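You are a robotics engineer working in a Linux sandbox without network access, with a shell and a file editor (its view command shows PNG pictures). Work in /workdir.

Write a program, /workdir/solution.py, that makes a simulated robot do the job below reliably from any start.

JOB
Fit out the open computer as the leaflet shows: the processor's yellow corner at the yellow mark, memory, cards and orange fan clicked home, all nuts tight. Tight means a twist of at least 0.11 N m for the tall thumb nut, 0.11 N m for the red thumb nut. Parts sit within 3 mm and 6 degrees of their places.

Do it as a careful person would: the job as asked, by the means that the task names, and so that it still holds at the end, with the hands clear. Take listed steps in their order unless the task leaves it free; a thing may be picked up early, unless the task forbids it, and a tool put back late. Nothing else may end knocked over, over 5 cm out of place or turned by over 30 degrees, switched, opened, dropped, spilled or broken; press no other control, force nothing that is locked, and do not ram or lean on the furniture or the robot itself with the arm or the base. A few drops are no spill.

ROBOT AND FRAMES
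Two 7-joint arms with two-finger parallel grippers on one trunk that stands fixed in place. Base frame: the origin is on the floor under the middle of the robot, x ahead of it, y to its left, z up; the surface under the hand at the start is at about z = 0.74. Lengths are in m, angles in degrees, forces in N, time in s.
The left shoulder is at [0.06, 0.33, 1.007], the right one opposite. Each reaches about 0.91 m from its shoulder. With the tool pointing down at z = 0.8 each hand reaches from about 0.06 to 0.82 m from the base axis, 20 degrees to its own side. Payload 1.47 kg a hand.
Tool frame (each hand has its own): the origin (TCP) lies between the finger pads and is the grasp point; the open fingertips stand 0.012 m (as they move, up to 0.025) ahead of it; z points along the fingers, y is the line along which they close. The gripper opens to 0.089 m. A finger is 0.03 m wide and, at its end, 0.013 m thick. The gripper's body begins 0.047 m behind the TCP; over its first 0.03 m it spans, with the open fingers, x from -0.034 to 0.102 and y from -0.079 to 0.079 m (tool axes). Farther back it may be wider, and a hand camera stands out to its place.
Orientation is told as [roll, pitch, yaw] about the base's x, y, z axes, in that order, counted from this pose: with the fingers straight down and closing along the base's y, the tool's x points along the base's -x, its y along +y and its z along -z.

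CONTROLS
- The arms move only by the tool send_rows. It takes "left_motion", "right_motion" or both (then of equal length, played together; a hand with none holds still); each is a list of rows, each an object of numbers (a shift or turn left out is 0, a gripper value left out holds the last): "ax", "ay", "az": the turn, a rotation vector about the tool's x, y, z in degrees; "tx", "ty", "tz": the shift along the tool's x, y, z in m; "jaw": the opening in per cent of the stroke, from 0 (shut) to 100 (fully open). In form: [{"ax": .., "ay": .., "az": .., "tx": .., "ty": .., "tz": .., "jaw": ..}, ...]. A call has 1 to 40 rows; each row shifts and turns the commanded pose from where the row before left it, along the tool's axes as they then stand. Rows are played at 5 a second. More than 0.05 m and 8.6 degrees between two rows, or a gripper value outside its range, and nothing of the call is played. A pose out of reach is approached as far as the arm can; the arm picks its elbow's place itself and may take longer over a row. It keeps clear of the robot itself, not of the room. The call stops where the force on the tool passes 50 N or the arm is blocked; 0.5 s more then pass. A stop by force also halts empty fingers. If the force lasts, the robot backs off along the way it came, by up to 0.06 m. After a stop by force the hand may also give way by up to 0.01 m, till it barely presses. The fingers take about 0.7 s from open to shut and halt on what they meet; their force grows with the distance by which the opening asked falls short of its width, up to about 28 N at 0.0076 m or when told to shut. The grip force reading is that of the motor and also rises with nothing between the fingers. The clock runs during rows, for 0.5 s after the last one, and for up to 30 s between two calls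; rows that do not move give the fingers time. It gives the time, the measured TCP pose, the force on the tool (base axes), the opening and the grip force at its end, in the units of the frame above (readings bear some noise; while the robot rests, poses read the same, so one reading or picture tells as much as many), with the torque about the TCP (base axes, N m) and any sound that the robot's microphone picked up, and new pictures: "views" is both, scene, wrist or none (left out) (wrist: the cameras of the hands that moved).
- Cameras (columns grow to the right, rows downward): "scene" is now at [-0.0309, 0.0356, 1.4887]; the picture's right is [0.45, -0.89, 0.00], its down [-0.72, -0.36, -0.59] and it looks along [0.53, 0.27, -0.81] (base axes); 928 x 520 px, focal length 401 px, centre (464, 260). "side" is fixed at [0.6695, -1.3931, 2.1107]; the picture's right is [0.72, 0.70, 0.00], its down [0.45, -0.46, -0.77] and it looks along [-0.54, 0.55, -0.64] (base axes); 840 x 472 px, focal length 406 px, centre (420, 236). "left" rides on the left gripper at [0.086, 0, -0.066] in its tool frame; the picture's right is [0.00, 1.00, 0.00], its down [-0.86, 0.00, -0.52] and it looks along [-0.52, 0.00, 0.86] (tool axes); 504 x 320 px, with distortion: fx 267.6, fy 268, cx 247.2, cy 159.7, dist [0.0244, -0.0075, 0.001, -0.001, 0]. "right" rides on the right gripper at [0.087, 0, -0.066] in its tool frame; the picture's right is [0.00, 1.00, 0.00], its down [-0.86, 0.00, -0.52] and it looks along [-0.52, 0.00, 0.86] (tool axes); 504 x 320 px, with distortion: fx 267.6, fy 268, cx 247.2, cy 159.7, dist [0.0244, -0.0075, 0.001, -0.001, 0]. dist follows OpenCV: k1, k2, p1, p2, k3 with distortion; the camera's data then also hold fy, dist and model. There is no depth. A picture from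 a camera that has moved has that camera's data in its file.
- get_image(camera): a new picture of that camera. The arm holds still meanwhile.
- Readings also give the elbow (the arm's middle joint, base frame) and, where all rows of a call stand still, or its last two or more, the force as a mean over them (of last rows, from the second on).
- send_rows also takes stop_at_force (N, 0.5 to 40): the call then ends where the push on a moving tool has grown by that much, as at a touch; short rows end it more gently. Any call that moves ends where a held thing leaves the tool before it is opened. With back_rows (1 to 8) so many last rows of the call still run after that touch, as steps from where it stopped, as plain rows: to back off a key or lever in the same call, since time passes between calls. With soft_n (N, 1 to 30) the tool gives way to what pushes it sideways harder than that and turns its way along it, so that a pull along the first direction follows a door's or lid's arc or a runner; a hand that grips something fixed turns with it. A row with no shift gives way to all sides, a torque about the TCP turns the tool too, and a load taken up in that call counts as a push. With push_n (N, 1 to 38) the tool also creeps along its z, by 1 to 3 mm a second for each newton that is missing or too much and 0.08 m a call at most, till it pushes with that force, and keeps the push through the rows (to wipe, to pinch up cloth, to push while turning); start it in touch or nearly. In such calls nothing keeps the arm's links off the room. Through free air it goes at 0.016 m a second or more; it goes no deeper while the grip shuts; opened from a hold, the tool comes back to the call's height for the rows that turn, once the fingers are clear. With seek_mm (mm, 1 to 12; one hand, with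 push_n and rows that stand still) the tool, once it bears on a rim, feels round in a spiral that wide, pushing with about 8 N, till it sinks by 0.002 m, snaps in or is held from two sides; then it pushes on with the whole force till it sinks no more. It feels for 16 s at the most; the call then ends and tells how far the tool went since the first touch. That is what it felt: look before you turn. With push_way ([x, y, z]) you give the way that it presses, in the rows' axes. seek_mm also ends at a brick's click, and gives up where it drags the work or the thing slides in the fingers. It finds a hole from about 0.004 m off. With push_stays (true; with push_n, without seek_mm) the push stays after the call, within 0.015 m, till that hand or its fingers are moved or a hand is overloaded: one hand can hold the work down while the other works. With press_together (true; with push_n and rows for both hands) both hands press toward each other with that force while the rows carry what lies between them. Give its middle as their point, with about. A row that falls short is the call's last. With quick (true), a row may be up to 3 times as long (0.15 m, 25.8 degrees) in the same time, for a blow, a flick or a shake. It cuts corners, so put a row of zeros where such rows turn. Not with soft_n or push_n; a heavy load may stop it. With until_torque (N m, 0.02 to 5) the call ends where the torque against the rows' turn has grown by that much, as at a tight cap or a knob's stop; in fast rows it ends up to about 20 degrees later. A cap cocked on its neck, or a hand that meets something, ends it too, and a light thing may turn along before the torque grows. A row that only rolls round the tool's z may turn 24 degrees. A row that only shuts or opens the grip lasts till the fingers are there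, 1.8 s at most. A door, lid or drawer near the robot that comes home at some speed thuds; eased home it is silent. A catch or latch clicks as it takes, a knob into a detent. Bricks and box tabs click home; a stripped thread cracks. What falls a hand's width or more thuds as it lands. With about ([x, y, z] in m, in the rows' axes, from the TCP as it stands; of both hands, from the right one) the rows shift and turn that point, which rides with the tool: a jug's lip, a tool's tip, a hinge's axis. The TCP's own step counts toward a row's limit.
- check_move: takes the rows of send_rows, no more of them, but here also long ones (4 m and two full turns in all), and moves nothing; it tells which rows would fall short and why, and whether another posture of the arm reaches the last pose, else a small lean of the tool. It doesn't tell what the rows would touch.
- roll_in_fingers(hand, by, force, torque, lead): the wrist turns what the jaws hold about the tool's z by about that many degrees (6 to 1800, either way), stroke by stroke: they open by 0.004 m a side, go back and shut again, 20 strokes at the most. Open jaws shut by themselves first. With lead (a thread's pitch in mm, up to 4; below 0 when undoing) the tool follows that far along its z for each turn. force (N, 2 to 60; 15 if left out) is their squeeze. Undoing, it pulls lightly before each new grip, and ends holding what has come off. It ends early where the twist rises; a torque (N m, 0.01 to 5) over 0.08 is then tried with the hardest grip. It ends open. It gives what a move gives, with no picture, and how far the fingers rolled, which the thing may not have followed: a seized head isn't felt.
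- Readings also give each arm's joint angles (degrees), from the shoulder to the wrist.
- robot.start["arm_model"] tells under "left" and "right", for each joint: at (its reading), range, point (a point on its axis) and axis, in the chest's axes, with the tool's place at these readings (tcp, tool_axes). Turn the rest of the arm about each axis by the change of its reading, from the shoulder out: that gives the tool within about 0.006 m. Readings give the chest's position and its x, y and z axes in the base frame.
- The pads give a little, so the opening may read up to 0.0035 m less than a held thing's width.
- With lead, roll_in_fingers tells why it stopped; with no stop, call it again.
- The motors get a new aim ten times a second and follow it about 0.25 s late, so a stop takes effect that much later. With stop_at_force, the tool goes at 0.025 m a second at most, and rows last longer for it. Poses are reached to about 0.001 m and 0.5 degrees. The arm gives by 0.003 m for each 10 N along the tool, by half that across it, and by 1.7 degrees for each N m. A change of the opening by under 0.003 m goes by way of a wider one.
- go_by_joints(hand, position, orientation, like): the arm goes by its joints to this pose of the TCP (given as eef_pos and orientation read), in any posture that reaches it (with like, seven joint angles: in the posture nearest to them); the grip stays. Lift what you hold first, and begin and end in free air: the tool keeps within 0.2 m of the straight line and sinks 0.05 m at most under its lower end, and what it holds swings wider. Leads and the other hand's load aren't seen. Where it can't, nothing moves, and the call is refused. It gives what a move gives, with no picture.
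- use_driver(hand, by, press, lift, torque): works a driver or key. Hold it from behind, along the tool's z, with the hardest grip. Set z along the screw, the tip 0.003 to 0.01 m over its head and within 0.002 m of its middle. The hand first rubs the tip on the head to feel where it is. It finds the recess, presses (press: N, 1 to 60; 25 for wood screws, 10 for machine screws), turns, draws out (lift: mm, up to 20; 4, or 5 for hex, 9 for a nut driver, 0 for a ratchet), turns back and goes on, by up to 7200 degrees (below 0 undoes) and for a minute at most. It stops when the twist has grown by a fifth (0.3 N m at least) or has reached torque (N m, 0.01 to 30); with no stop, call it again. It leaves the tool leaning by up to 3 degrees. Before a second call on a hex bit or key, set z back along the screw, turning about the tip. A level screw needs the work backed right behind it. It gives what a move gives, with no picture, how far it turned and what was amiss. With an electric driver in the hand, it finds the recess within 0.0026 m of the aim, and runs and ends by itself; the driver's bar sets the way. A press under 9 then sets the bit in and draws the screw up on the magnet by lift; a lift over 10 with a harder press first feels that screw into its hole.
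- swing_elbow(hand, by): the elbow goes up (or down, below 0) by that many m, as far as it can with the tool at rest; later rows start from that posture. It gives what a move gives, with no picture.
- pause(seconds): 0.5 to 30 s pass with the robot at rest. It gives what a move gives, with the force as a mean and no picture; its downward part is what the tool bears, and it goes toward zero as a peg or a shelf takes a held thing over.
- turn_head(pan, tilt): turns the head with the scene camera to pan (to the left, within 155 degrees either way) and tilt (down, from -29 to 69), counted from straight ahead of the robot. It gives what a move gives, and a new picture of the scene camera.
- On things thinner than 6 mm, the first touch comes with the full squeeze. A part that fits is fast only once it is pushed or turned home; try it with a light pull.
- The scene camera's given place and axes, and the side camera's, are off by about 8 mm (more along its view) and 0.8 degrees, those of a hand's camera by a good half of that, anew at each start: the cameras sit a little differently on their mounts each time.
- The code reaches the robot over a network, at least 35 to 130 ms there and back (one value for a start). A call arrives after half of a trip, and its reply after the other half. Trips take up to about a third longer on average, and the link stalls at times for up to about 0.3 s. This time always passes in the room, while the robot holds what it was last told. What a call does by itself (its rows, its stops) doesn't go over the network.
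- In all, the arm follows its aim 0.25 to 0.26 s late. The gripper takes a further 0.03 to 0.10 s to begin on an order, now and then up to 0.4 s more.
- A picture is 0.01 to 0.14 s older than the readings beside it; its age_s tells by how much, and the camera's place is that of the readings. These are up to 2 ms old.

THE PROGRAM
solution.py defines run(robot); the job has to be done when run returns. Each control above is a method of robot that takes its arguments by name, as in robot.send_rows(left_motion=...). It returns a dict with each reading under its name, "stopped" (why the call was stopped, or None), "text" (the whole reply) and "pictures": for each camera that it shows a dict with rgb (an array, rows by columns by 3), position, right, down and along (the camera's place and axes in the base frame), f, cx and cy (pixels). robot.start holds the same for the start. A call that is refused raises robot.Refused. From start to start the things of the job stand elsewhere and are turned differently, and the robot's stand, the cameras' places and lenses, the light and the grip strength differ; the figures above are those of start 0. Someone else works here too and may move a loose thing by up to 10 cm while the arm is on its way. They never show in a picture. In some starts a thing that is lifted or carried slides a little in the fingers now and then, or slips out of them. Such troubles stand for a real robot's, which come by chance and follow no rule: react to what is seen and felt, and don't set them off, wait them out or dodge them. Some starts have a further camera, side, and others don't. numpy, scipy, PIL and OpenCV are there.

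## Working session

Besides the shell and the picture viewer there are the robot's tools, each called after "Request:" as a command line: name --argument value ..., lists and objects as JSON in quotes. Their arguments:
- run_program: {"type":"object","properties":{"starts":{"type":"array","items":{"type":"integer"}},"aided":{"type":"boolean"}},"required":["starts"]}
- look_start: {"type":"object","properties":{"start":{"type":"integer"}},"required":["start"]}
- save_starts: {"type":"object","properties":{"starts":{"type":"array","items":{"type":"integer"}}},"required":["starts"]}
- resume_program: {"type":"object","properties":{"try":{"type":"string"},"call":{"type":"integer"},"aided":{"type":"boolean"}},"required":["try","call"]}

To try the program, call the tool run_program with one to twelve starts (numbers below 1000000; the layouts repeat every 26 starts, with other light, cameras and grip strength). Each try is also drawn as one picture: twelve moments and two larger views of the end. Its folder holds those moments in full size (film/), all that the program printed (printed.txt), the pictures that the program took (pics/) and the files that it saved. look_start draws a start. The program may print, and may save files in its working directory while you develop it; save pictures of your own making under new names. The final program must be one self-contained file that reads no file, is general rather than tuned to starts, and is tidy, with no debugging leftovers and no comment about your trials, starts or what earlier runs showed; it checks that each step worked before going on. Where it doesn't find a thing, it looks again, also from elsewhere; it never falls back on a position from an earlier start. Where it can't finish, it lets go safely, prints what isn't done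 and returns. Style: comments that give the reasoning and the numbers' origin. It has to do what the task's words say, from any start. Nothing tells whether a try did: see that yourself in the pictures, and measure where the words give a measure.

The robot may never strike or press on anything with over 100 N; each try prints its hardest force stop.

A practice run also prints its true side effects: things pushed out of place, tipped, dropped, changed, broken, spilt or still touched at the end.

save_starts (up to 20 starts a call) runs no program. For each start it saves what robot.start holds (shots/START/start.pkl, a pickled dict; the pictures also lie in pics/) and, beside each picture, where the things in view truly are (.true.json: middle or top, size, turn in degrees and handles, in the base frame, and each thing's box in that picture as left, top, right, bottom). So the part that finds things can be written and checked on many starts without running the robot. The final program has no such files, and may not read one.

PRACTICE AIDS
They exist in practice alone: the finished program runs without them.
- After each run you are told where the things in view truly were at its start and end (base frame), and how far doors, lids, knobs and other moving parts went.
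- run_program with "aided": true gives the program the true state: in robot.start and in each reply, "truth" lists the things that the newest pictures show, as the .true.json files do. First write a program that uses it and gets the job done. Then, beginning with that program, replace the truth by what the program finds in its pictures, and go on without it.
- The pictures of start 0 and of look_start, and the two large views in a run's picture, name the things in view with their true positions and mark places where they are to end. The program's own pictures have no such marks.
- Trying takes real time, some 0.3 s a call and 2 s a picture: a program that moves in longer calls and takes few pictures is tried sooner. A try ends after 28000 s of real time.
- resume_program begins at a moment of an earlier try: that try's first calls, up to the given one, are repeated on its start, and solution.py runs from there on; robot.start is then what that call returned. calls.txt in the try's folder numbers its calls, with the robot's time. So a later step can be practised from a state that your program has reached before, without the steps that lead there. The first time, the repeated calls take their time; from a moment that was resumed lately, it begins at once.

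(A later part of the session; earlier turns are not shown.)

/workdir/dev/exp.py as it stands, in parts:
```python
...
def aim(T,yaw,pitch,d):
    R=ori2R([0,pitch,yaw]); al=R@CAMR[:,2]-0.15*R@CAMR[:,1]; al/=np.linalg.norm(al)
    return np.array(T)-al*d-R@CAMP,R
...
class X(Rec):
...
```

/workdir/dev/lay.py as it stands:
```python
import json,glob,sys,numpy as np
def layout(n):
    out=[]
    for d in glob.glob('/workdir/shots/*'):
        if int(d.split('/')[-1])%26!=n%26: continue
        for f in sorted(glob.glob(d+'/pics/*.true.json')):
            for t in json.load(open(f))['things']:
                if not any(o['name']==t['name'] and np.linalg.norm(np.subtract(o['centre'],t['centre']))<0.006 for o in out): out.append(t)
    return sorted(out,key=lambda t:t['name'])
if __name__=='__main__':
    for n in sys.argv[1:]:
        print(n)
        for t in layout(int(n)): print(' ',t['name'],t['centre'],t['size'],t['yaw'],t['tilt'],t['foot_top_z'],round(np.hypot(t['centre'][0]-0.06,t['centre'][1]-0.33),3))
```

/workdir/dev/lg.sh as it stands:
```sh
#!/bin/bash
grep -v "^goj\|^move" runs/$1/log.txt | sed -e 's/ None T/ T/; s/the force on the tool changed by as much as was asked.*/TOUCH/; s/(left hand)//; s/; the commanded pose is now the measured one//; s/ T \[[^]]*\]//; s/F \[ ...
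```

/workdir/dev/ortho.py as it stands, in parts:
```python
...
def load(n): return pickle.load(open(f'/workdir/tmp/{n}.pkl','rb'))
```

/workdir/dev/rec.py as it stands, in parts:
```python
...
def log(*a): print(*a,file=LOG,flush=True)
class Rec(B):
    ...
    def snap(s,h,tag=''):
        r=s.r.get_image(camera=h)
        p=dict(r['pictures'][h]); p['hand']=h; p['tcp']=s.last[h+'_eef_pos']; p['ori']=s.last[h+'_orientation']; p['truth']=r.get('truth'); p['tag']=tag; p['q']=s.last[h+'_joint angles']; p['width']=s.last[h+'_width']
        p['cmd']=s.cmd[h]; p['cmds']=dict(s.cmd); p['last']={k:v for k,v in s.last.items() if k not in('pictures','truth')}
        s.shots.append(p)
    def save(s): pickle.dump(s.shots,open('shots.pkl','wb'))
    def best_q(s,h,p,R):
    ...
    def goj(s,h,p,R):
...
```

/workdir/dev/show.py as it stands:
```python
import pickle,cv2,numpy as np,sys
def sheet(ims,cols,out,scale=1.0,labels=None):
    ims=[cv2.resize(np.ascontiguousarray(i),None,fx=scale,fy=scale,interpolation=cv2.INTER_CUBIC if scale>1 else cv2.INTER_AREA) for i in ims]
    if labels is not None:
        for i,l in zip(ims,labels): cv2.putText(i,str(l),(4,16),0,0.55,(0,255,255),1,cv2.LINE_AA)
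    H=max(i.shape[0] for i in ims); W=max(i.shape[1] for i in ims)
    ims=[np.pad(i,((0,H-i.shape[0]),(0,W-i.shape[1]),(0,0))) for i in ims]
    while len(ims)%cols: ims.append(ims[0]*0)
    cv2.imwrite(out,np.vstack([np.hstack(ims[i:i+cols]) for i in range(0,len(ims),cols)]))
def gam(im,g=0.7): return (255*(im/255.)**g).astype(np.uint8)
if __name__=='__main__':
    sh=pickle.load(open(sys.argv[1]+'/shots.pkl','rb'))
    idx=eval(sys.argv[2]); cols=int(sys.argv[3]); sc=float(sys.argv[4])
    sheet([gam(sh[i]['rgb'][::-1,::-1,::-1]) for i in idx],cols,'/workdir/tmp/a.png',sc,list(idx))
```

Request:
run_program --starts '[139,217,165,193]' --aided true

```text
start 139: the program ran to its end; ended at 457 s after 194 calls; force stops 0; side effects: pc network is still touched; picture: runs/015_start139/film.png
truly, at the start (base frame, m): open computer case middle [0.514, 0.287, 0.787], turned -84.0 degrees; processor middle [0.655, -0.022, 0.742], turned -168.0 degrees; heat sink middle [0.592, 0.045, 0.757], turned -3.0 degrees; disk drive middle [0.62, 0.585, 0.787], turned -93.0 degrees; disk drive middle [0.662, 0.583, 0.787], turned -93.0 degrees; disk drive middle [0.704, 0.581, 0.787], turned -93.0 degrees; clamp bar middle [0.389, 0.628, 0.745], turned -101.0 degrees; case fan middle [0.457, 0.076, 0.77], turned -98.0 degrees; case fan middle [0.412, 0.022, 0.77], turned -87.0 degrees; power supply middle [0.446, -0.075, 0.781], turned 146.0 degrees; tall thumb nut middle [0.714, 0.067, 0.763], turned -153.0 degrees; tall thumb nut middle [0.807, 0.046, 0.773], turned -159.0 degrees; orange fan middle [0.602, -0.045, 0.749], turned -61.0 degrees; memory stick middle [0.453, 0.594, 0.768], turned -3.0 degrees; memory stick middle [0.495, 0.592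, 0.768], turned -3.0 degrees; graphics card middle [0.572, 0.595, 0.784], turned -93.0 degrees
truly, at the end (base frame, m): open computer case middle [0.513, 0.288, 0.787], turned -84.0 degrees; heat sink middle [0.514, 0.367, 0.778], turned -84.0 degrees; disk drive middle [0.62, 0.585, 0.787], turned -93.0 degrees; disk drive middle [0.662, 0.583, 0.787], turned -93.0 degrees; disk drive middle [0.704, 0.581, 0.787], turned -93.0 degrees; case fan middle [0.457, 0.076, 0.77], turned -98.0 degrees; case fan middle [0.412, 0.022, 0.77], turned -87.0 degrees; power supply middle [0.446, -0.075, 0.781], turned 146.0 degrees; tall thumb nut middle [0.518, 0.319, 0.788], turned -125.0 degrees; tall thumb nut middle [0.807, 0.046, 0.773], turned -159.0 degrees; orange fan middle [0.514, 0.366, 0.801], turned -84.0 degrees; graphics card middle [0.572, 0.595, 0.784], turned -93.0 degrees; network card middle [0.416, 0.261, 0.954], turned -90.0 degrees; red thumb nut middle [0.807, 0.088, 0.76], turned -104.0 degrees; red thumb nut middle [0.786, 0.007, 0.76], turned -104.0 degrees; red lead middle [0.44, -0.235, 0.742]

start 217: the program ran to its end; ended at 336 s after 99 calls; force stops 0; side effects: none; picture: runs/015_start217/film.png
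truly, at the start (base frame, m): open computer case middle [0.514, 0.287, 0.787], turned -84.0 degrees; processor middle [0.655, -0.022, 0.742], turned -168.0 degrees; heat sink middle [0.592, 0.045, 0.757], turned -3.0 degrees; disk drive middle [0.62, 0.585, 0.787], turned -93.0 degrees; disk drive middle [0.662, 0.583, 0.787], turned -93.0 degrees; disk drive middle [0.704, 0.581, 0.787], turned -93.0 degrees; clamp bar middle [0.388, 0.628, 0.745], turned -101.0 degrees; case fan middle [0.457, 0.076, 0.77], turned -98.0 degrees; case fan middle [0.412, 0.022, 0.77], turned -87.0 degrees; power supply middle [0.446, -0.075, 0.781], turned 146.0 degrees; tall thumb nut middle [0.714, 0.067, 0.763], turned -153.0 degrees; tall thumb nut middle [0.807, 0.046, 0.773], turned -159.0 degrees; orange fan middle [0.602, -0.045, 0.749], turned -61.0 degrees; memory stick middle [0.452, 0.594, 0.768], turned -3.0 degrees; memory stick middle [0.494, 0.592, 0.768], turned -3.0 degrees; graphics card middle [0.572, 0.596, 0.784], turned -93.0 degrees
truly, at the end (base frame, m): open computer case middle [0.513, 0.288, 0.787], turned -84.0 degrees; heat sink middle [0.514, 0.367, 0.778], turned -84.0 degrees; disk drive middle [0.62, 0.585, 0.787], turned -93.0 degrees; disk drive middle [0.662, 0.583, 0.787], turned -93.0 degrees; disk drive middle [0.704, 0.581, 0.787], turned -93.0 degrees; clamp bar middle [0.388, 0.628, 0.745], turned -101.0 degrees; case fan middle [0.457, 0.076, 0.77], turned -98.0 degrees; case fan middle [0.412, 0.022, 0.77], turned -87.0 degrees; power supply middle [0.446, -0.075, 0.781], turned 146.0 degrees; tall thumb nut middle [0.518, 0.319, 0.787], turned 124.0 degrees; tall thumb nut middle [0.807, 0.046, 0.773], turned -159.0 degrees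; orange fan middle [0.513, 0.378, 0.804], turned -84.0 degrees; memory stick middle [0.452, 0.594, 0.768], turned -3.0 degrees; memory stick middle [0.494, 0.592, 0.768], turned -3.0 degrees; graphics card middle [0.572, 0.596, 0.784], turned -93.0 degrees; network card middle [0.53, 0.603, 0.784], turned -93.0 degrees

start 165: the program ran to its end; ended at 35 s after 23 calls; force stops 0; side effects: none; picture: runs/015_start165/film.png
truly, at the start (base frame, m): open computer case middle [0.514, 0.287, 0.787], turned -84.0 degrees; processor middle [0.655, -0.022, 0.742], turned -168.0 degrees; heat sink middle [0.592, 0.045, 0.757], turned -3.0 degrees; disk drive middle [0.62, 0.585, 0.787], turned -93.0 degrees; disk drive middle [0.662, 0.583, 0.787], turned -93.0 degrees; disk drive middle [0.704, 0.581, 0.787], turned -93.0 degrees; clamp bar middle [0.389, 0.628, 0.745], turned -101.0 degrees; case fan middle [0.457, 0.076, 0.77], turned -98.0 degrees; case fan middle [0.412, 0.022, 0.77], turned -87.0 degrees; power supply middle [0.446, -0.075, 0.781], turned 146.0 degrees; tall thumb nut middle [0.714, 0.067, 0.763], turned -153.0 degrees; tall thumb nut middle [0.807, 0.046, 0.773], turned -159.0 degrees; orange fan middle [0.602, -0.045, 0.749], turned -61.0 degrees; memory stick middle [0.453, 0.594, 0.768], turned -3.0 degrees; memory stick middle [0.495, 0.592, 0.768], turned -3.0 degrees; graphics card middle [0.572, 0.595, 0.784], turned -93.0 degrees
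truly, at the end (base frame, m): open computer case middle [0.514, 0.287, 0.787], turned -84.0 degrees; processor middle [0.655, -0.022, 0.742], turned -168.0 degrees; heat sink middle [0.592, 0.045, 0.757], turned -3.0 degrees; disk drive middle [0.62, 0.585, 0.787], turned -93.0 degrees; disk drive middle [0.662, 0.583, 0.787], turned -93.0 degrees; disk drive middle [0.704, 0.581, 0.787], turned -93.0 degrees; clamp bar middle [0.389, 0.628, 0.745], turned -101.0 degrees; case fan middle [0.457, 0.076, 0.77], turned -98.0 degrees; case fan middle [0.412, 0.022, 0.77], turned -87.0 degrees; power supply middle [0.446, -0.075, 0.781], turned 146.0 degrees; tall thumb nut middle [0.714, 0.067, 0.763], turned -153.0 degrees; tall thumb nut middle [0.807, 0.046, 0.773], turned -159.0 degrees; orange fan middle [0.602, -0.045, 0.749], turned -61.0 degrees; memory stick middle [0.453, 0.594, 0.768], turned -3.0 degrees; graphics card middle [0.431, 0.367, 0.786], turned -84.0 degrees; network card middle [0.531, 0.603, 0.784], turned -93.0 degrees

start 193: the program ran to its end; ended at 273 s after 114 calls; force stops 0; side effects: none; picture: runs/015_start193/film.png
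truly, at the start (base frame, m): open computer case middle [0.474, 0.33, 0.787], turned -92.0 degrees; processor middle [0.735, -0.045, 0.742], turned -155.0 degrees; heat sink middle [0.531, 0.113, 0.757], turned 2.0 degrees; disk drive middle [0.569, 0.607, 0.787], turned -91.0 degrees; disk drive middle [0.611, 0.607, 0.787], turned -91.0 degrees; disk drive middle [0.653, 0.606, 0.787], turned -91.0 degrees; clamp bar middle [0.43, 0.773, 0.745], turned 107.0 degrees; case fan middle [0.366, 0.117, 0.77], turned -87.0 degrees; case fan middle [0.391, 0.035, 0.77], turned -71.0 degrees; power supply middle [0.49, -0.018, 0.781], turned 89.0 degrees; tall thumb nut middle [0.772, 0.115, 0.763], turned 23.0 degrees; tall thumb nut middle [0.728, 0.178, 0.763], turned -135.0 degrees; orange fan middle [0.571, 0.008, 0.749], turned -92.0 degrees; memory stick middle [0.401, 0.61, 0.768], turned -1.0 degrees; memory stick middle [0.443, 0.609, 0.768], turned -1.0 degrees; graphics card middle [0.52, 0.616, 0.784], turned -91.0 degrees
truly, at the end (base frame, m): open computer case middle [0.473, 0.33, 0.787], turned -92.0 degrees; processor middle [0.735, -0.045, 0.742], turned -155.0 degrees; heat sink middle [0.531, 0.113, 0.757], turned 2.0 degrees; disk drive middle [0.564, 0.233, 0.782], turned -92.0 degrees; disk drive middle [0.517, 0.234, 0.782], turned -92.0 degrees; disk drive middle [0.653, 0.606, 0.787], turned -91.0 degrees; clamp bar middle [0.541, 0.261, 0.822], turned 178.0 degrees; case fan middle [0.366, 0.117, 0.77], turned -87.0 degrees; case fan middle [0.391, 0.035, 0.77], turned -71.0 degrees; power supply middle [0.49, -0.018, 0.781], turned 89.0 degrees; tall thumb nut middle [0.772, 0.115, 0.763], turned 23.0 degrees; tall thumb nut middle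 [0.728, 0.178, 0.763], turned -135.0 degrees; orange fan middle [0.571, 0.008, 0.749], turned -92.0 degrees; graphics card middle [0.52, 0.616, 0.784], turned -91.0 degrees; network card middle [0.479, 0.622, 0.784], turned -91.0 degrees; red thumb nut middle [0.493, 0.262, 0.837], turned 114.0 degrees
```

```bash
cd /workdir; for n in 139 217 165 193; do echo $n; dev/lg.sh 015_start$n 280 | grep -v "jaw 0\.\|lifted"; done
```

```text
139
  stopped case [321.  108.4  24.8] [-0.2, 0.1, -168.2] F [-0.5, 0.9, 0.9] w 0.0457 0.2 dt 1.8 stopped in row 6 : TOUCH
  raw {'push_n': 3} case [323.  108.5  26.4] [0.3, 0.2, -168.0] Fm [-0.18, -0.09, 4.01] w 0.0326 24.1 dt 2.3 
  above case [-81.1   7.8  49.5] [-0.1, 0.0, -174.1] F [0.1, -0.8, -1.6] w 0.0326 24.3 dt 23.2 
  raw {'push_n': 3} case [-80.    8.6  42. ] [-0.2, 0.0, -174.0] Fm [-0.34, 0.26, 0.83] w 0.0326 24.8 dt 2.6 
   truth processor [0.514, 0.368, 0.757] [-80.6   8.5  17. ] -174.0 -90 0
== heat sink [0.592, 0.045, 0.757] -3.0
  jaw 0 case [248.4  53.2  47.6] [0.0, -0.2, 176.8] Fm [-0.27, 0.13, 0.45] w 0.0541 24.5 dt 2.3 
refused [0.42 0.25 1.  ] [ 0.  0. 90.] it found no way there; nothing moved
  above case [-81.    6.6  91.3] [0.1, 0.0, 96.0] F [0.1, 0.6, -0.3] w 0.0541 24.7 dt 74.8 
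  raw {'push_n': 4} case [-82.    8.3  76.6] [0.3, -0.3, 96.0] Fm [-0.32, -0.17, -0.12] w 0.0541 25.2 dt 3.4 
  raw {'push_n': 6, 'soft_n': 2} case [-80.4   7.7  70.5] [-0.4, -0.1, 95.7] Fm [0.25, -0.56, 2.69] w 0.0541 24.6 dt 2.6 
  raw {'push_n': 10, 'seek_mm': 4} case [-78.9   7.6  67.6] [0.0, 0.7, 95.7] Fm [0.63, 0.5, 6.33] w 0.0541 24.5 dt 16.8 the left tool went since the first touch: [0.0002, -0.0009, -0.0036]
   truth heat sink [0.513, 0.368, 0.777] [-80.7   7.5  37. ] -84.0 0 0
== tall thumb nut [0.714, 0.067, 0.763] -153.0
unreachable [0.714 0.067 0.93 ]
  jaw 0 case [238.6 176.4  59.7] [-0.1, -0.2, -179.9] Fm [0.1, -0.26, -0.03] w 0.0179 24.6 dt 0.9 
refused [0.42       0.18766374 1.03313377] [  0. -55.  90.] it found no way there; nothing moved
refused [0.42 0.25 1.  ] [ 0.  0. 90.] it found no way there; nothing moved
  above case [-31.2   8.2 103.9] [0.0, 0.1, 95.9] F [0.9, -0.5, -0.8] w 0.0179 24.4 dt 144.2 
  raw {'push_n': 3} case [-29.9   8.   93.6] [0.0, 0.1, 95.9] Fm [0.08, 0.0, -0.6] w 0.0178 24.7 dt 2.6 
  raw {'push_n': 6, 'seek_mm': 4} case [-31.1   5.9  91. ] [-1.1, -0.6, 94.9] Fm [0.64, 0.25, 5.3] w 0.018 25.0 dt 17.2 the left tool went since the first touch: [-0.0021, 0.0004, -0.0012]
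  roll case [-30.7   7.3  88.9] [0.2, -0.5, 24.6] Fm [0.18, -0.05, -0.5] w 0.0278 0.0 dt 59.6 fingers rolled: 970.0 | strokes: 6
   truth tall thumb nut [0.518, 0.319, 0.793] [-31.4   7.3  53. ] -125.0 -41 0
   truth tall thumb nut [0.807, 0.046, 0.773] [270.3 266.2  33. ] -159.0 -75 0
  roll case [-31.6  10.1  87.3] [-0.3, -0.4, 24.5] Fm [0.07, 0.14, 0.12] w 0.0278 0.0 dt 67.9 fingers rolled: 1080.0 | strokes: 7
   truth tall thumb nut [0.518, 0.319, 0.79] [-31.4   7.3  50. ] -126.0 -42 0
   truth tall thumb nut [0.807, 0.046, 0.773] [270.3 266.2  33. ] -159.0 -75 0
  roll case [-31.4   7.2  85.1] [-0.8, -0.5, 23.9] Fm [-0.02, -0.09, 0.19] w 0.0278 0.0 dt 67.1 fingers rolled: 1080.0 | strokes: 7
   truth tall thumb nut [0.518, 0.319, 0.788] [-31.4   7.3  48. ] -126.0 -42 0
   truth tall thumb nut [0.807, 0.046, 0.773] [270.3 266.2  33. ] -159.0 -75 0
   truth heat sink [0.513, 0.367, 0.778] [-79.7   7.4  38. ] -83.0 1 4
   truth tall thumb nut [0.518, 0.319, 0.788] [-31.4   7.3  48. ] -126.0 -42 0
   truth tall thumb nut [0.807, 0.046, 0.773] [270.3 266.2  33. ] -159.0 -75 0
== orange fan [0.602, -0.045, 0.749] -61.0
  jaw 0 case [339.5  53.2  29.3] [0.0, -0.1, 119.0] Fm [-0.1, 0.18, -0.1] w 0.06 24.7 dt 1.5 
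refused [0.42       0.18766374 1.04928626] [  0. -55.  90.] it found no way there; nothing moved
refused [0.42 0.25 1.  ] [ 0.  0. 90.] it found no way there; nothing moved
  above case [-81.5   7.7  87.1] [-0.1, 0.1, 96.0] F [-0.8, 0.9, -0.2] w 0.06 25.0 dt 404.6 
  raw {'push_n': 3} case [-81.9   7.6  83. ] [-0.1, 0.1, 96.0] Fm [-0.72, -0.03, 1.84] w 0.06 24.6 dt 2.6 
  raw {'push_n': 15, 'seek_mm': 4} case [-76.4   8.3  80.1] [-0.6, -2.0, 95.7] Fm [-0.57, -0.18, 7.91] w 0.06 24.5 dt 8.6 the left tool went since the first touch: [-0.0001, -0.0044, -0.0022] | heard: snap | stopped in row 3 : it sank and bears again, or is held from two sides
  raw {'push_n': 20} case [-76.5   8.5  79.8] [-0.7, -1.5, 95.8] Fm [-6.67, -2.53, 17.15] w 0.06 25.0 dt 1.8 
   truth heat sink [0.514, 0.367, 0.778] [-79.6   8.4  38. ] -84.0 0 4
   truth case fan [0.457, 0.076, 0.77] [203.9 -78.7  30. ] -98.0 -14 0
   truth case fan [0.412, 0.022, 0.77] [ 252.9 -129.1   30. ] -87.0 -3 0
   truth orange fan [0.514, 0.366, 0.801] [-78.6   8.3  61. ] -84.0 0 4
== network card [0.531, 0.603, 0.784] -93
  jaw 0 case [-301.8   53.8   91. ] [0.0, 0.2, 86.8] Fm [-0.19, 0.26, 0.17] w 0.0082 24.4 dt 1.0 
refused [0.42       0.18766374 1.02322385] [  0. -55.  90.] it found no way there; nothing moved
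217
  stopped case [324.  108.3  22.9] [-0.1, 0.0, -168.1] F [0.0, -0.2, 1.3] w 0.0465 0.0 dt 1.9 stopped in row 6 : TOUCH
  raw {'push_n': 3} case [322.8 109.1  26.2] [0.2, 0.3, -167.9] Fm [0.13, 0.17, 4.04] w 0.0328 24.9 dt 2.4 
  above case [-80.6   7.7  49.9] [-0.1, 0.0, -173.9] F [0.2, 0.4, -0.4] w 0.0328 25.0 dt 26.3 
  raw {'push_n': 3} case [-81.1   7.   44. ] [0.0, -0.1, -173.9] Fm [-0.69, 0.08, 1.7] w 0.0328 24.8 dt 2.6 
   truth processor [0.512, 0.368, 0.759] [-80.8   6.5  19. ] -174.0 -90 5
== heat sink [0.592, 0.045, 0.757] -3.0
  jaw 0 case [248.5  52.4  47.5] [0.0, -0.2, 177.0] Fm [-0.17, 0.08, 0.09] w 0.054 24.5 dt 1.5 
  above case [-82.3   7.1  90.4] [-0.1, -0.1, 95.8] F [0.6, 0.2, -1.2] w 0.054 24.7 dt 50.9 
  raw {'push_n': 4} case [-79.9   7.1  69.2] [-0.1, -0.3, 95.9] Fm [0.09, -0.13, -0.96] w 0.054 25.0 dt 3.4 
  raw {'push_n': 6, 'soft_n': 2} case [-81.6   9.1  68.4] [0.6, 0.1, 96.0] Fm [-0.48, -0.8, 4.32] w 0.054 25.2 dt 2.7 
   truth processor [0.514, 0.368, 0.757] [-80.6   8.5  17. ] -174.0 -90 0
   truth heat sink [0.514, 0.368, 0.777] [-80.6   8.5  37. ] -84.0 0 0
== tall thumb nut [0.714, 0.067, 0.763] -153.0
unreachable [0.714 0.067 0.93 ]
  jaw 0 case [240.9 175.4  60.6] [-0.1, -0.1, -180.0] Fm [0.0, -0.1, 0.28] w 0.0178 25.4 dt 1.0 
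  above case [-31.    6.9 102.9] [0.0, 0.1, 96.0] F [-0.2, -0.1, 0.0] w 0.0178 24.6 dt 81.4 
  raw {'push_n': 3} case [-30.9   8.4  92.1] [-0.3, 0.1, 96.0] Fm [0.57, -0.22, 0.24] w 0.0178 24.7 dt 2.6 
  raw {'push_n': 6, 'seek_mm': 4} case [-30.8   8.1  91.7] [-1.0, 0.2, 96.5] Fm [0.54, -0.18, 5.38] w 0.0178 25.8 dt 6.5 the left tool went since the first touch: [-0.0002, -0.0001, -0.0004] | stopped in row 3 : it sank and bears again, or is held from two sides
  roll case [-30.8   6.3  89.8] [-1.1, -0.3, 95.7] Fm [0.22, -0.03, 0.18] w 0.0278 0.0 dt 67.7 fingers rolled: 1080.0 | strokes: 7
   truth tall thumb nut [0.518, 0.319, 0.792] [-31.4   7.3  52. ] 125.0 -151 0
   truth tall thumb nut [0.807, 0.046, 0.773] [270.3 266.2  33. ] -159.0 -75 0
  roll case [-31.4   7.6  87.7] [-1.6, -0.4, 95.4] Fm [0.18, 0.02, 0.02] w 0.0278 0.0 dt 68.7 fingers rolled: 1080.0 | strokes: 7
   truth tall thumb nut [0.518, 0.319, 0.79] [-31.4   7.3  50. ] 123.0 -153 0
   truth tall thumb nut [0.807, 0.046, 0.773] [270.3 266.2  33. ] -159.0 -75 0
  roll case [-32.2   7.3  86.6] [-2.6, -0.3, 95.2] Fm [0.13, 0.31, -0.13] w 0.0278 0.0 dt 67.3 fingers rolled: 1080.0 | strokes: 7
   truth tall thumb nut [0.518, 0.319, 0.787] [-31.4   7.3  47. ] 123.0 -153 0
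   truth tall thumb nut [0.807, 0.046, 0.773] [270.3 266.2  33. ] -159.0 -75 0
   truth heat sink [0.514, 0.367, 0.778] [-79.6   8.4  38. ] -84.0 0 5
   truth tall thumb nut [0.518, 0.319, 0.787] [-31.4   7.3  47. ] 123.0 -153 0
   truth tall thumb nut [0.807, 0.046, 0.773] [270.3 266.2  33. ] -159.0 -75 0
== orange fan [0.602, -0.045, 0.749] -61.0
  jaw 0 case [338.8  52.2  30.8] [0.1, -0.2, 118.8] Fm [-0.16, 0.11, 0.01] w 0.0597 24.7 dt 1.5 
  above case [-79.8   6.6  88. ] [-0.2, 0.0, 95.9] F [0.4, 0.1, 0.3] w 0.0597 25.3 dt 317.9 
  raw {'push_n': 3} case [-80.1   7.6  83.2] [-0.2, -0.1, 95.9] Fm [0.12, 0.46, 1.65] w 0.0597 24.7 dt 2.6 
  raw {'push_n': 15, 'seek_mm': 4} case [-90.2   8.4  84.4] [0.2, 0.3, 95.2] Fm [-0.38, -0.91, 7.72] w 0.0597 24.7 dt 9.4 the left tool went since the first touch: [0.0008, 0.0097, 0.0001]
  raw {'push_n': 20} case [-91.    8.1  83.6] [0.7, 0.2, 95.4] Fm [-11.81, -2.82, 18.36] w 0.0597 24.6 dt 1.8 
   truth heat sink [0.514, 0.367, 0.778] [-79.6   8.4  38. ] -84.0 0 5
   truth case fan [0.457, 0.076, 0.77] [203.9 -78.7  30. ] -98.0 -14 0
   truth case fan [0.412, 0.022, 0.77] [ 252.9 -129.1   30. ] -87.0 -3 0
   truth orange fan [0.513, 0.378, 0.804] [-90.6   8.5  64. ] -84.0 0 1
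165
== graphics card [0.572, 0.596, 0.784] -93.0
  jaw 0 case [-295.7   88.6   84. ] [0.0, 0.0, 87.2] Fm [-0.24, -0.19, 0.42] w 0.0147 22.8 dt 1.0 
  above case [-83.7 -74.7  93.9] [0.0, 0.0, 95.9] F [0.2, -0.1, -1.5] w 0.0147 23.6 dt 25.8 
  raw {'push_n': 3} case [-84.  -74.5  87.5] [0.0, 0.0, 95.9] Fm [0.11, 0.22, 0.53] w 0.0147 23.3 dt 2.6 
  raw {'push_n': 15, 'soft_n': 2} case [-84.7 -74.3  86.5] [-0.3, 0.0, 96.0] Fm [-3.21, -0.65, 11.94] w 0.0147 22.9 dt 1.6 heard: snap
   truth graphics card [0.431, 0.367, 0.786] [-88.2 -74.2  46. ] -84.0 0 0
   truth network card [0.531, 0.603, 0.784] [-312.5   49.9   44. ] -93.0 -9 0
193
== disk drive [0.569, 0.607, 0.787] -91.0
  jaw 0 case [-280.    86.    94.5] [0.2, 0.0, 88.9] Fm [-0.14, -0.13, 0.06] w 0.0096 22.7 dt 1.3 
  above case [ 93.   94.6 119.1] [0.2, -0.1, 88.2] F [-0.7, -0.5, -0.8] w 0.0096 23.0 dt 26.1 
  stopped case [ 94.3  94.3 112.5] [0.0, 0.0, 88.1] F [0.5, -0.8, -0.6] w 0.0096 22.6 dt 1.3 stopped in row 3 : TOUCH
   truth disk drive [0.565, 0.233, 0.782] [93.8 94.3 42. ] -92.0 0 0
   truth disk drive [0.611, 0.607, 0.787] [-281.6  127.2   47. ] -91.0 1 0
   truth disk drive [0.653, 0.606, 0.787] [-282.1  169.3   47. ] -91.0 1 0
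== disk drive [0.611, 0.607, 0.787] -91.0
  jaw 0 case [-282.2  128.1   94.4] [0.1, 0.2, 89.0] Fm [-0.31, -0.29, 0.15] w 0.0093 23.0 dt 1.1 
  above case [ 94.6  45.7 117. ] [-0.1, -0.1, 87.9] F [-0.1, 0.5, -1.2] w 0.0093 22.7 dt 46.6 
  stopped case [93.8 46.1 89.2] [-0.1, 0.0, 88.0] F [-0.4, 0.5, -0.6] w 0.0093 22.7 dt 2.3 stopped in row 8 : TOUCH
   truth disk drive [0.565, 0.233, 0.782] [93.8 94.3 42. ] -92.0 0 0
   truth disk drive [0.517, 0.234, 0.782] [94.4 46.3 42. ] -92.0 0 0
   truth disk drive [0.653, 0.606, 0.787] [-282.1  169.3   47. ] -91.0 1 0
== clamp bar [0.43, 0.773, 0.745] 107.0
  jaw 0 case [-442.1  -59.8   26.9] [0.2, 0.0, 106.8] Fm [0.05, -0.08, 0.37] w 0.0179 23.2 dt 0.9 
  above case [ 65.7  69.5 123.7] [0.1, -0.1, 177.9] F [0.4, -0.6, 0.0] w 0.0179 23.3 dt 69.5 
  stopped case [ 65.9  69.  106.9] [0.1, 0.0, 177.9] F [-0.2, -0.3, 0.2] w 0.0179 22.6 dt 1.9 stopped in row 6 : TOUCH
   truth clamp bar [0.542, 0.261, 0.822] [66.6 70.4 82. ] 178.0 -90 0
== red thumb nut [0.647, 0.152, 0.76] 0
  jaw 0 case [171.7 179.3  46.2] [0.1, -0.2, 179.9] Fm [-0.08, -0.1, -0.03] w 0.022 22.5 dt 1.1 
refused [0.42       0.18766374 1.04364223] [  0. -55.  90.] it found no way there; nothing moved
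refused [0.42 0.25 1.  ] [ 0.  0. 90.] it found no way there; nothing moved
  above case [ 65.3  18.8 137.4] [0.1, 0.0, 88.1] F [0.4, -1.1, 0.8] w 0.022 23.2 dt 116.7 
  raw {'push_n': 3} case [ 66.3  19.6 128.6] [0.0, 0.0, 88.0] Fm [-0.29, -0.05, 1.26] w 0.022 22.3 dt 2.5 
  raw {'push_n': 6, 'seek_mm': 4} case [ 66.3  21.4 129.5] [-0.6, -0.1, 88.4] Fm [1.42, -0.25, 5.71] w 0.0216 22.6 dt 3.9 the left tool went since the first touch: [0.0017, -0.0008, 0.0] | stopped in row 3 : it sank and bears again, or is held from two sides
  roll case [ 66.3  21.9 127.2] [-1.3, 0.1, 87.8] Fm [0.09, 0.04, -0.06] w 0.0328 0.1 dt 67.1 fingers rolled: 1080.0 | strokes: 7
   truth tall thumb nut [0.772, 0.115, 0.763] [204.5 305.3  23. ] 23.0 115 0
   truth tall thumb nut [0.728, 0.178, 0.763] [143.  259.1  23. ] -135.0 -43 0
  roll case [ 68.1  20.6 126. ] [-1.4, 0.4, 88.1] Fm [-0.12, 0.03, 0.02] w 0.0328 0.1 dt 67.7 fingers rolled: 1080.0 | strokes: 7
   truth tall thumb nut [0.772, 0.115, 0.763] [204.5 305.3  23. ] 23.0 115 0
   truth tall thumb nut [0.728, 0.178, 0.763] [143.  259.1  23. ] -135.0 -43 0
  roll case [ 68.   20.2 126.3] [-1.5, -0.3, 68.3] Fm [-0.08, -0.06, -0.01] w 0.0328 0.1 dt 11.2 fingers rolled: 11.0 | strokes: 2 | stopped: the twist at the wrist rose to the torque asked for
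   truth tall thumb nut [0.772, 0.115, 0.763] [204.5 305.3  23. ] 23.0 115 0
   truth tall thumb nut [0.728, 0.178, 0.763] [143.  259.1  23. ] -135.0 -43 0
   truth clamp bar [0.541, 0.261, 0.822] [66.6 69.4 82. ] 178.0 -90 0
   truth tall thumb nut [0.772, 0.115, 0.763] [204.5 305.3  23. ] 23.0 115 0
   truth tall thumb nut [0.728, 0.178, 0.763] [143.  259.1  23. ] -135.0 -43 0
```

```bash
cd /workdir
python - <<'E'
import pickle,sys
sys.path.insert(0,'dev')
from show import *
L=lambda n:pickle.load(open(f'runs/{n}/shots.pkl','rb'))
a=L('015_start139'); b=L('015_start193')
print([(i,p['hand'][0],p['tag'][:4]) for i,p in enumerate(a)]);print([(i,p['hand'][0],p['tag'][:4]) for i,p in enumerate(b)])
E
```

```text
[(0, 'l', ''), (1, 'l', ''), (2, 'l', 'over'), (3, 'l', ''), (4, 'l', 'afte'), (5, 'l', 'pre'), (6, 'l', 'clos'), (7, 'l', 'held'), (8, 'r', 'heat'), (9, 'r', 'heat'), (10, 'r', 'heat'), (11, 'r', 'heat'), (12, 'r', 'heat'), (13, 'r', 'heat'), (14, 'r', 'heat'), (15, 'r', 'heat'), (16, 'l', 'held'), (17, 'l', 'over'), (18, 'l', ''), (19, 'l', 'afte'), (20, 'l', 'pre'), (21, 'l', 'clos'), (22, 'l', 'held'), (23, 'r', 'tall'), (24, 'r', 'tall'), (25, 'r', 'tall'), (26, 'r', 'tall'), (27, 'r', 'tall'), (28, 'r', 'tall'), (29, 'r', 'tall'), (30, 'l', 'held'), (31, 'l', 'over'), (32, 'l', ''), (33, 'l', ''), (34, 'l', 'afte'), (35, 'l', 'pre'), (36, 'l', 'clos'), (37, 'l', 'held'), (38, 'r', 'oran'), (39, 'r', 'oran'), (40, 'r', 'oran'), (41, 'r', 'oran'), (42, 'r', 'oran'), (43, 'r', 'oran'), (44, 'r', 'oran'), (45, 'l', 'held'), (46, 'l', 'over'), (47, 'l', 'afte'), (48, 'l', 'pre'), (49, 'l', 'clos'), (50, 'l', 'held'), (51, 'r', 'netw'), (52, 'r', 'netw'), (53, 'r', 'netw'), (54, 'r', 'netw'), (55, 'r', 'netw'), (56, 'r', 'netw'), (57, 'r', 'netw'), (58, 'l', 'held')]
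[(0, 'l', 'pre'), (1, 'l', 'clos'), (2, 'l', 'held'), (3, 'l', 'over'), (4, 'l', 'afte'), (5, 'l', 'pre'), (6, 'l', 'clos'), (7, 'l', 'held'), (8, 'l', 'over'), (9, 'l', 'afte'), (10, 'l', 'pre'), (11, 'l', 'clos'), (12, 'l', 'held'), (13, 'l', 'over'), (14, 'l', 'afte'), (15, 'l', 'pre'), (16, 'l', 'clos'), (17, 'l', 'held'), (18, 'r', 'red '), (19, 'r', 'red '), (20, 'r', 'red '), (21, 'r', 'red '), (22, 'r', 'red '), (23, 'r', 'red '), (24, 'r', 'red '), (25, 'l', 'held'), (26, 'l', 'over'), (27, 'l', ''), (28, 'l', ''), (29, 'l', 'afte')]
```

```bash
cd /workdir; python - <<'E'
import pickle,sys
sys.path.insert(0,'dev')
from show import *
L=lambda n:pickle.load(open(f'runs/{n}/shots.pkl','rb'))
a=L('015_start139'); b=L('015_start193')
def cr(p,y=110,x=142): return gam(p['rgb'][::-1,::-1,::-1][y:y+150,x:x+226],0.6)
ims=[cr(a[i]) for i in(13,15,28,29,43,44,56,57)]+[cr(b[24])]+[cr(a[i],y) for i,y in((3,70),(4,120),(17,90),(31,80),(46,80),(47,100),(50,80))]
sheet(ims,4,'tmp/a.png',2.0)
E
```

```text
(no output)
```

View /workdir/tmp/a.png

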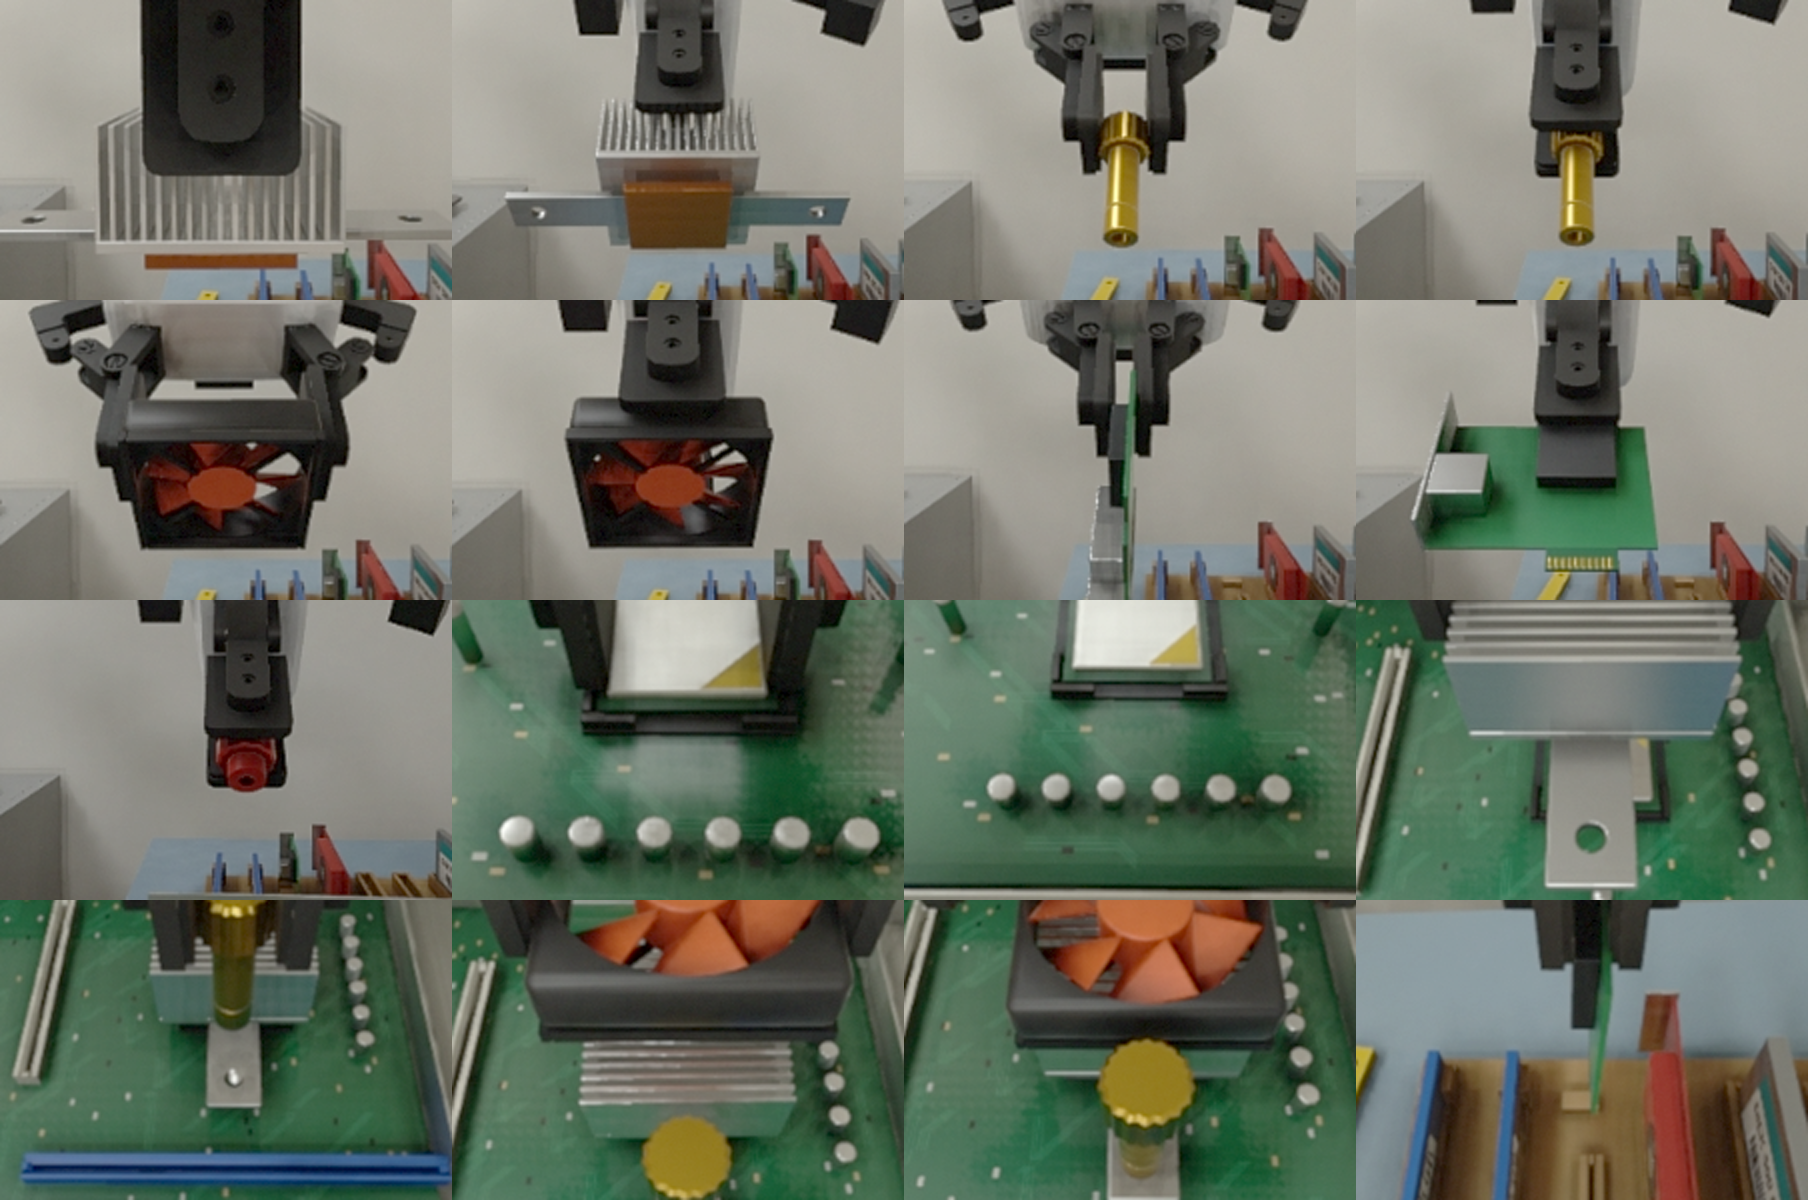

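```bash
cd /workdir; df -h . | tail -1
python - <<'E'
import sys; sys.path.insert(0,'dev')
from lay import *
for n in range(26):
    o=[]
    for t in layout(n):
        c=t['centre']; l=np.hypot(c[0]-.06,c[1]-.33); r=np.hypot(c[0]-.06,c[1]+.33)
        if l>0.76 and 'lead' not in t['name']: o.append('%s(%.2f,%.2f)L%.0f R%.0f'%(t['name'][:4],c[0],c[1],l*100,r*100))
    print(n,' '.join(o))
E
cat > solution.py <<'E'
import sys; sys.path.insert(0,'/workdir/dev')
from exp import *
def run(robot):
    b=X(robot); cx,cy=b.cp[:2]
    PT=np.array([[x,y,z] for x in(-.02,.02) for y in(-.06,.06) for z in(.012,)]+[[x,y,z] for x in(-.057,.11) for y in(-.085,.085) for z in(-.05,-.12)]+[[0,0,-.27]])
    def safe(p,R):
        P=p+PT@R.T
        bad=(abs(P[:,1]-cy)<0.29)&(P[:,2]<1.07)&(P[:,0]>cx+0.16+(P[:,2]-0.74)*0.3)
        bad|=(P[:,1]<-0.13)&(P[:,0]>0.5)&(P[:,2]<1.06)
        return not bad.any() and P[:,2].min()>0.885 and P[:,0].max()<0.88 and P[:,1].max()<0.8
    def view(h,T,yaw,pitch,d,tag):
        for k in range(14):
            p,R=aim([T[0],T[1],0.75],yaw,pitch,d+0.015*k)
            if safe(p,R) and b.best_q(h,p,R) is not None: break
        else: log('skip',T,yaw); return
        p0,R0_=b.cmd[h]
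        if tag!=view.tag and np.linalg.norm(p-p0)>0.2: b.goj(h,[min(0.5,(p[0]+p0[0])/2),(p[1]+p0[1])/2,1.05],R)
        view.tag=tag
        if b.goj(h,p,R): b.snap(h,tag)
    view.tag=''
    b.goj('right',[0.3,-0.35,1.15],[0,0,90])
    h='left'
    view(h,(0.52,0.33),40,0,0.45,'high'); view(h,(0.52,0.3),180,20,0.45,'high'); view(h,(0.55,0.3),320,0,0.45,'high')
    for yaw,pitch,d in((320,0,0.25),(270,10,0.23),(225,20,0.3),(180,15,0.24),(135,0,0.3),(90,10,0.23),(40,0,0.25)): view(h,(cx-0.02,cy),yaw,pitch,d,'case')
    for T,yaw,pitch in(((0.68,0.6),50,5),((0.45,0.66),90,10),((0.42,0.62),150,20),((0.6,0.62),180,25),((0.5,0.62),270,15)): view(h,T,yaw,pitch,0.32,'left')
    for T,yaw,pitch in(((0.75,0.15),290,5),((0.78,0.0),300,0),((0.5,0.0),270,5),((0.42,0.0),190,25),((0.66,0.0),160,30),((0.72,0.02),150,45),((0.55,0.04),90,10),((0.72,0.05),20,0)): view(h,T,yaw,pitch,0.32,'right')
    b.goj('left',[0.35,0.55,1.12],[0,0,90])
    h='right'
    for T,yaw,pitch,d in(((cx-0.03,cy),90,0,0.3),((cx-0.05,cy-0.03),130,10,0.3),((cx-0.05,cy-0.03),220,35,0.3),((cx,cy),0,0,0.33)): view(h,T,yaw,pitch,d,'rcase')
    for T,yaw,pitch in(((0.78,0.08),60,0),((0.72,0.02),210,40),((0.5,0.0),90,10)): view(h,T,yaw,pitch,0.32,'rright')
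    b.save()
E
```

```text
/dev/vda        252G  2.5G   79G   4% /
0 
1 
2 tall(0.88,-0.01)L88 R88
3 proc(0.68,-0.15)L78 R64
4 
5 
6 
7 proc(0.81,-0.10)L86 R78 tall(0.90,0.08)L87 R93
8 proc(0.74,-0.12)L81 R71
9 tall(0.81,0.05)L80 R84
10 
11 proc(0.73,-0.04)L77 R73
12 heat(0.85,0.07)L83 R89 proc(0.71,-0.10)L78 R69
13 proc(0.68,-0.12)L77 R65
14 proc(0.74,-0.07)L79 R73
15 tall(0.72,-0.07)L77 R71
16 
17 proc(0.72,-0.07)L77 R71
18 proc(0.72,-0.05)L77 R72
19 
20 proc(0.67,-0.13)L76 R64 tall(0.76,-0.01)L77 R77
21 proc(0.65,-0.17)L78 R62 tall(0.76,-0.03)L79 R76
22 
23 proc(0.79,-0.05)L82 R78
24 
25 proc(0.76,-0.06)L80 R75
```

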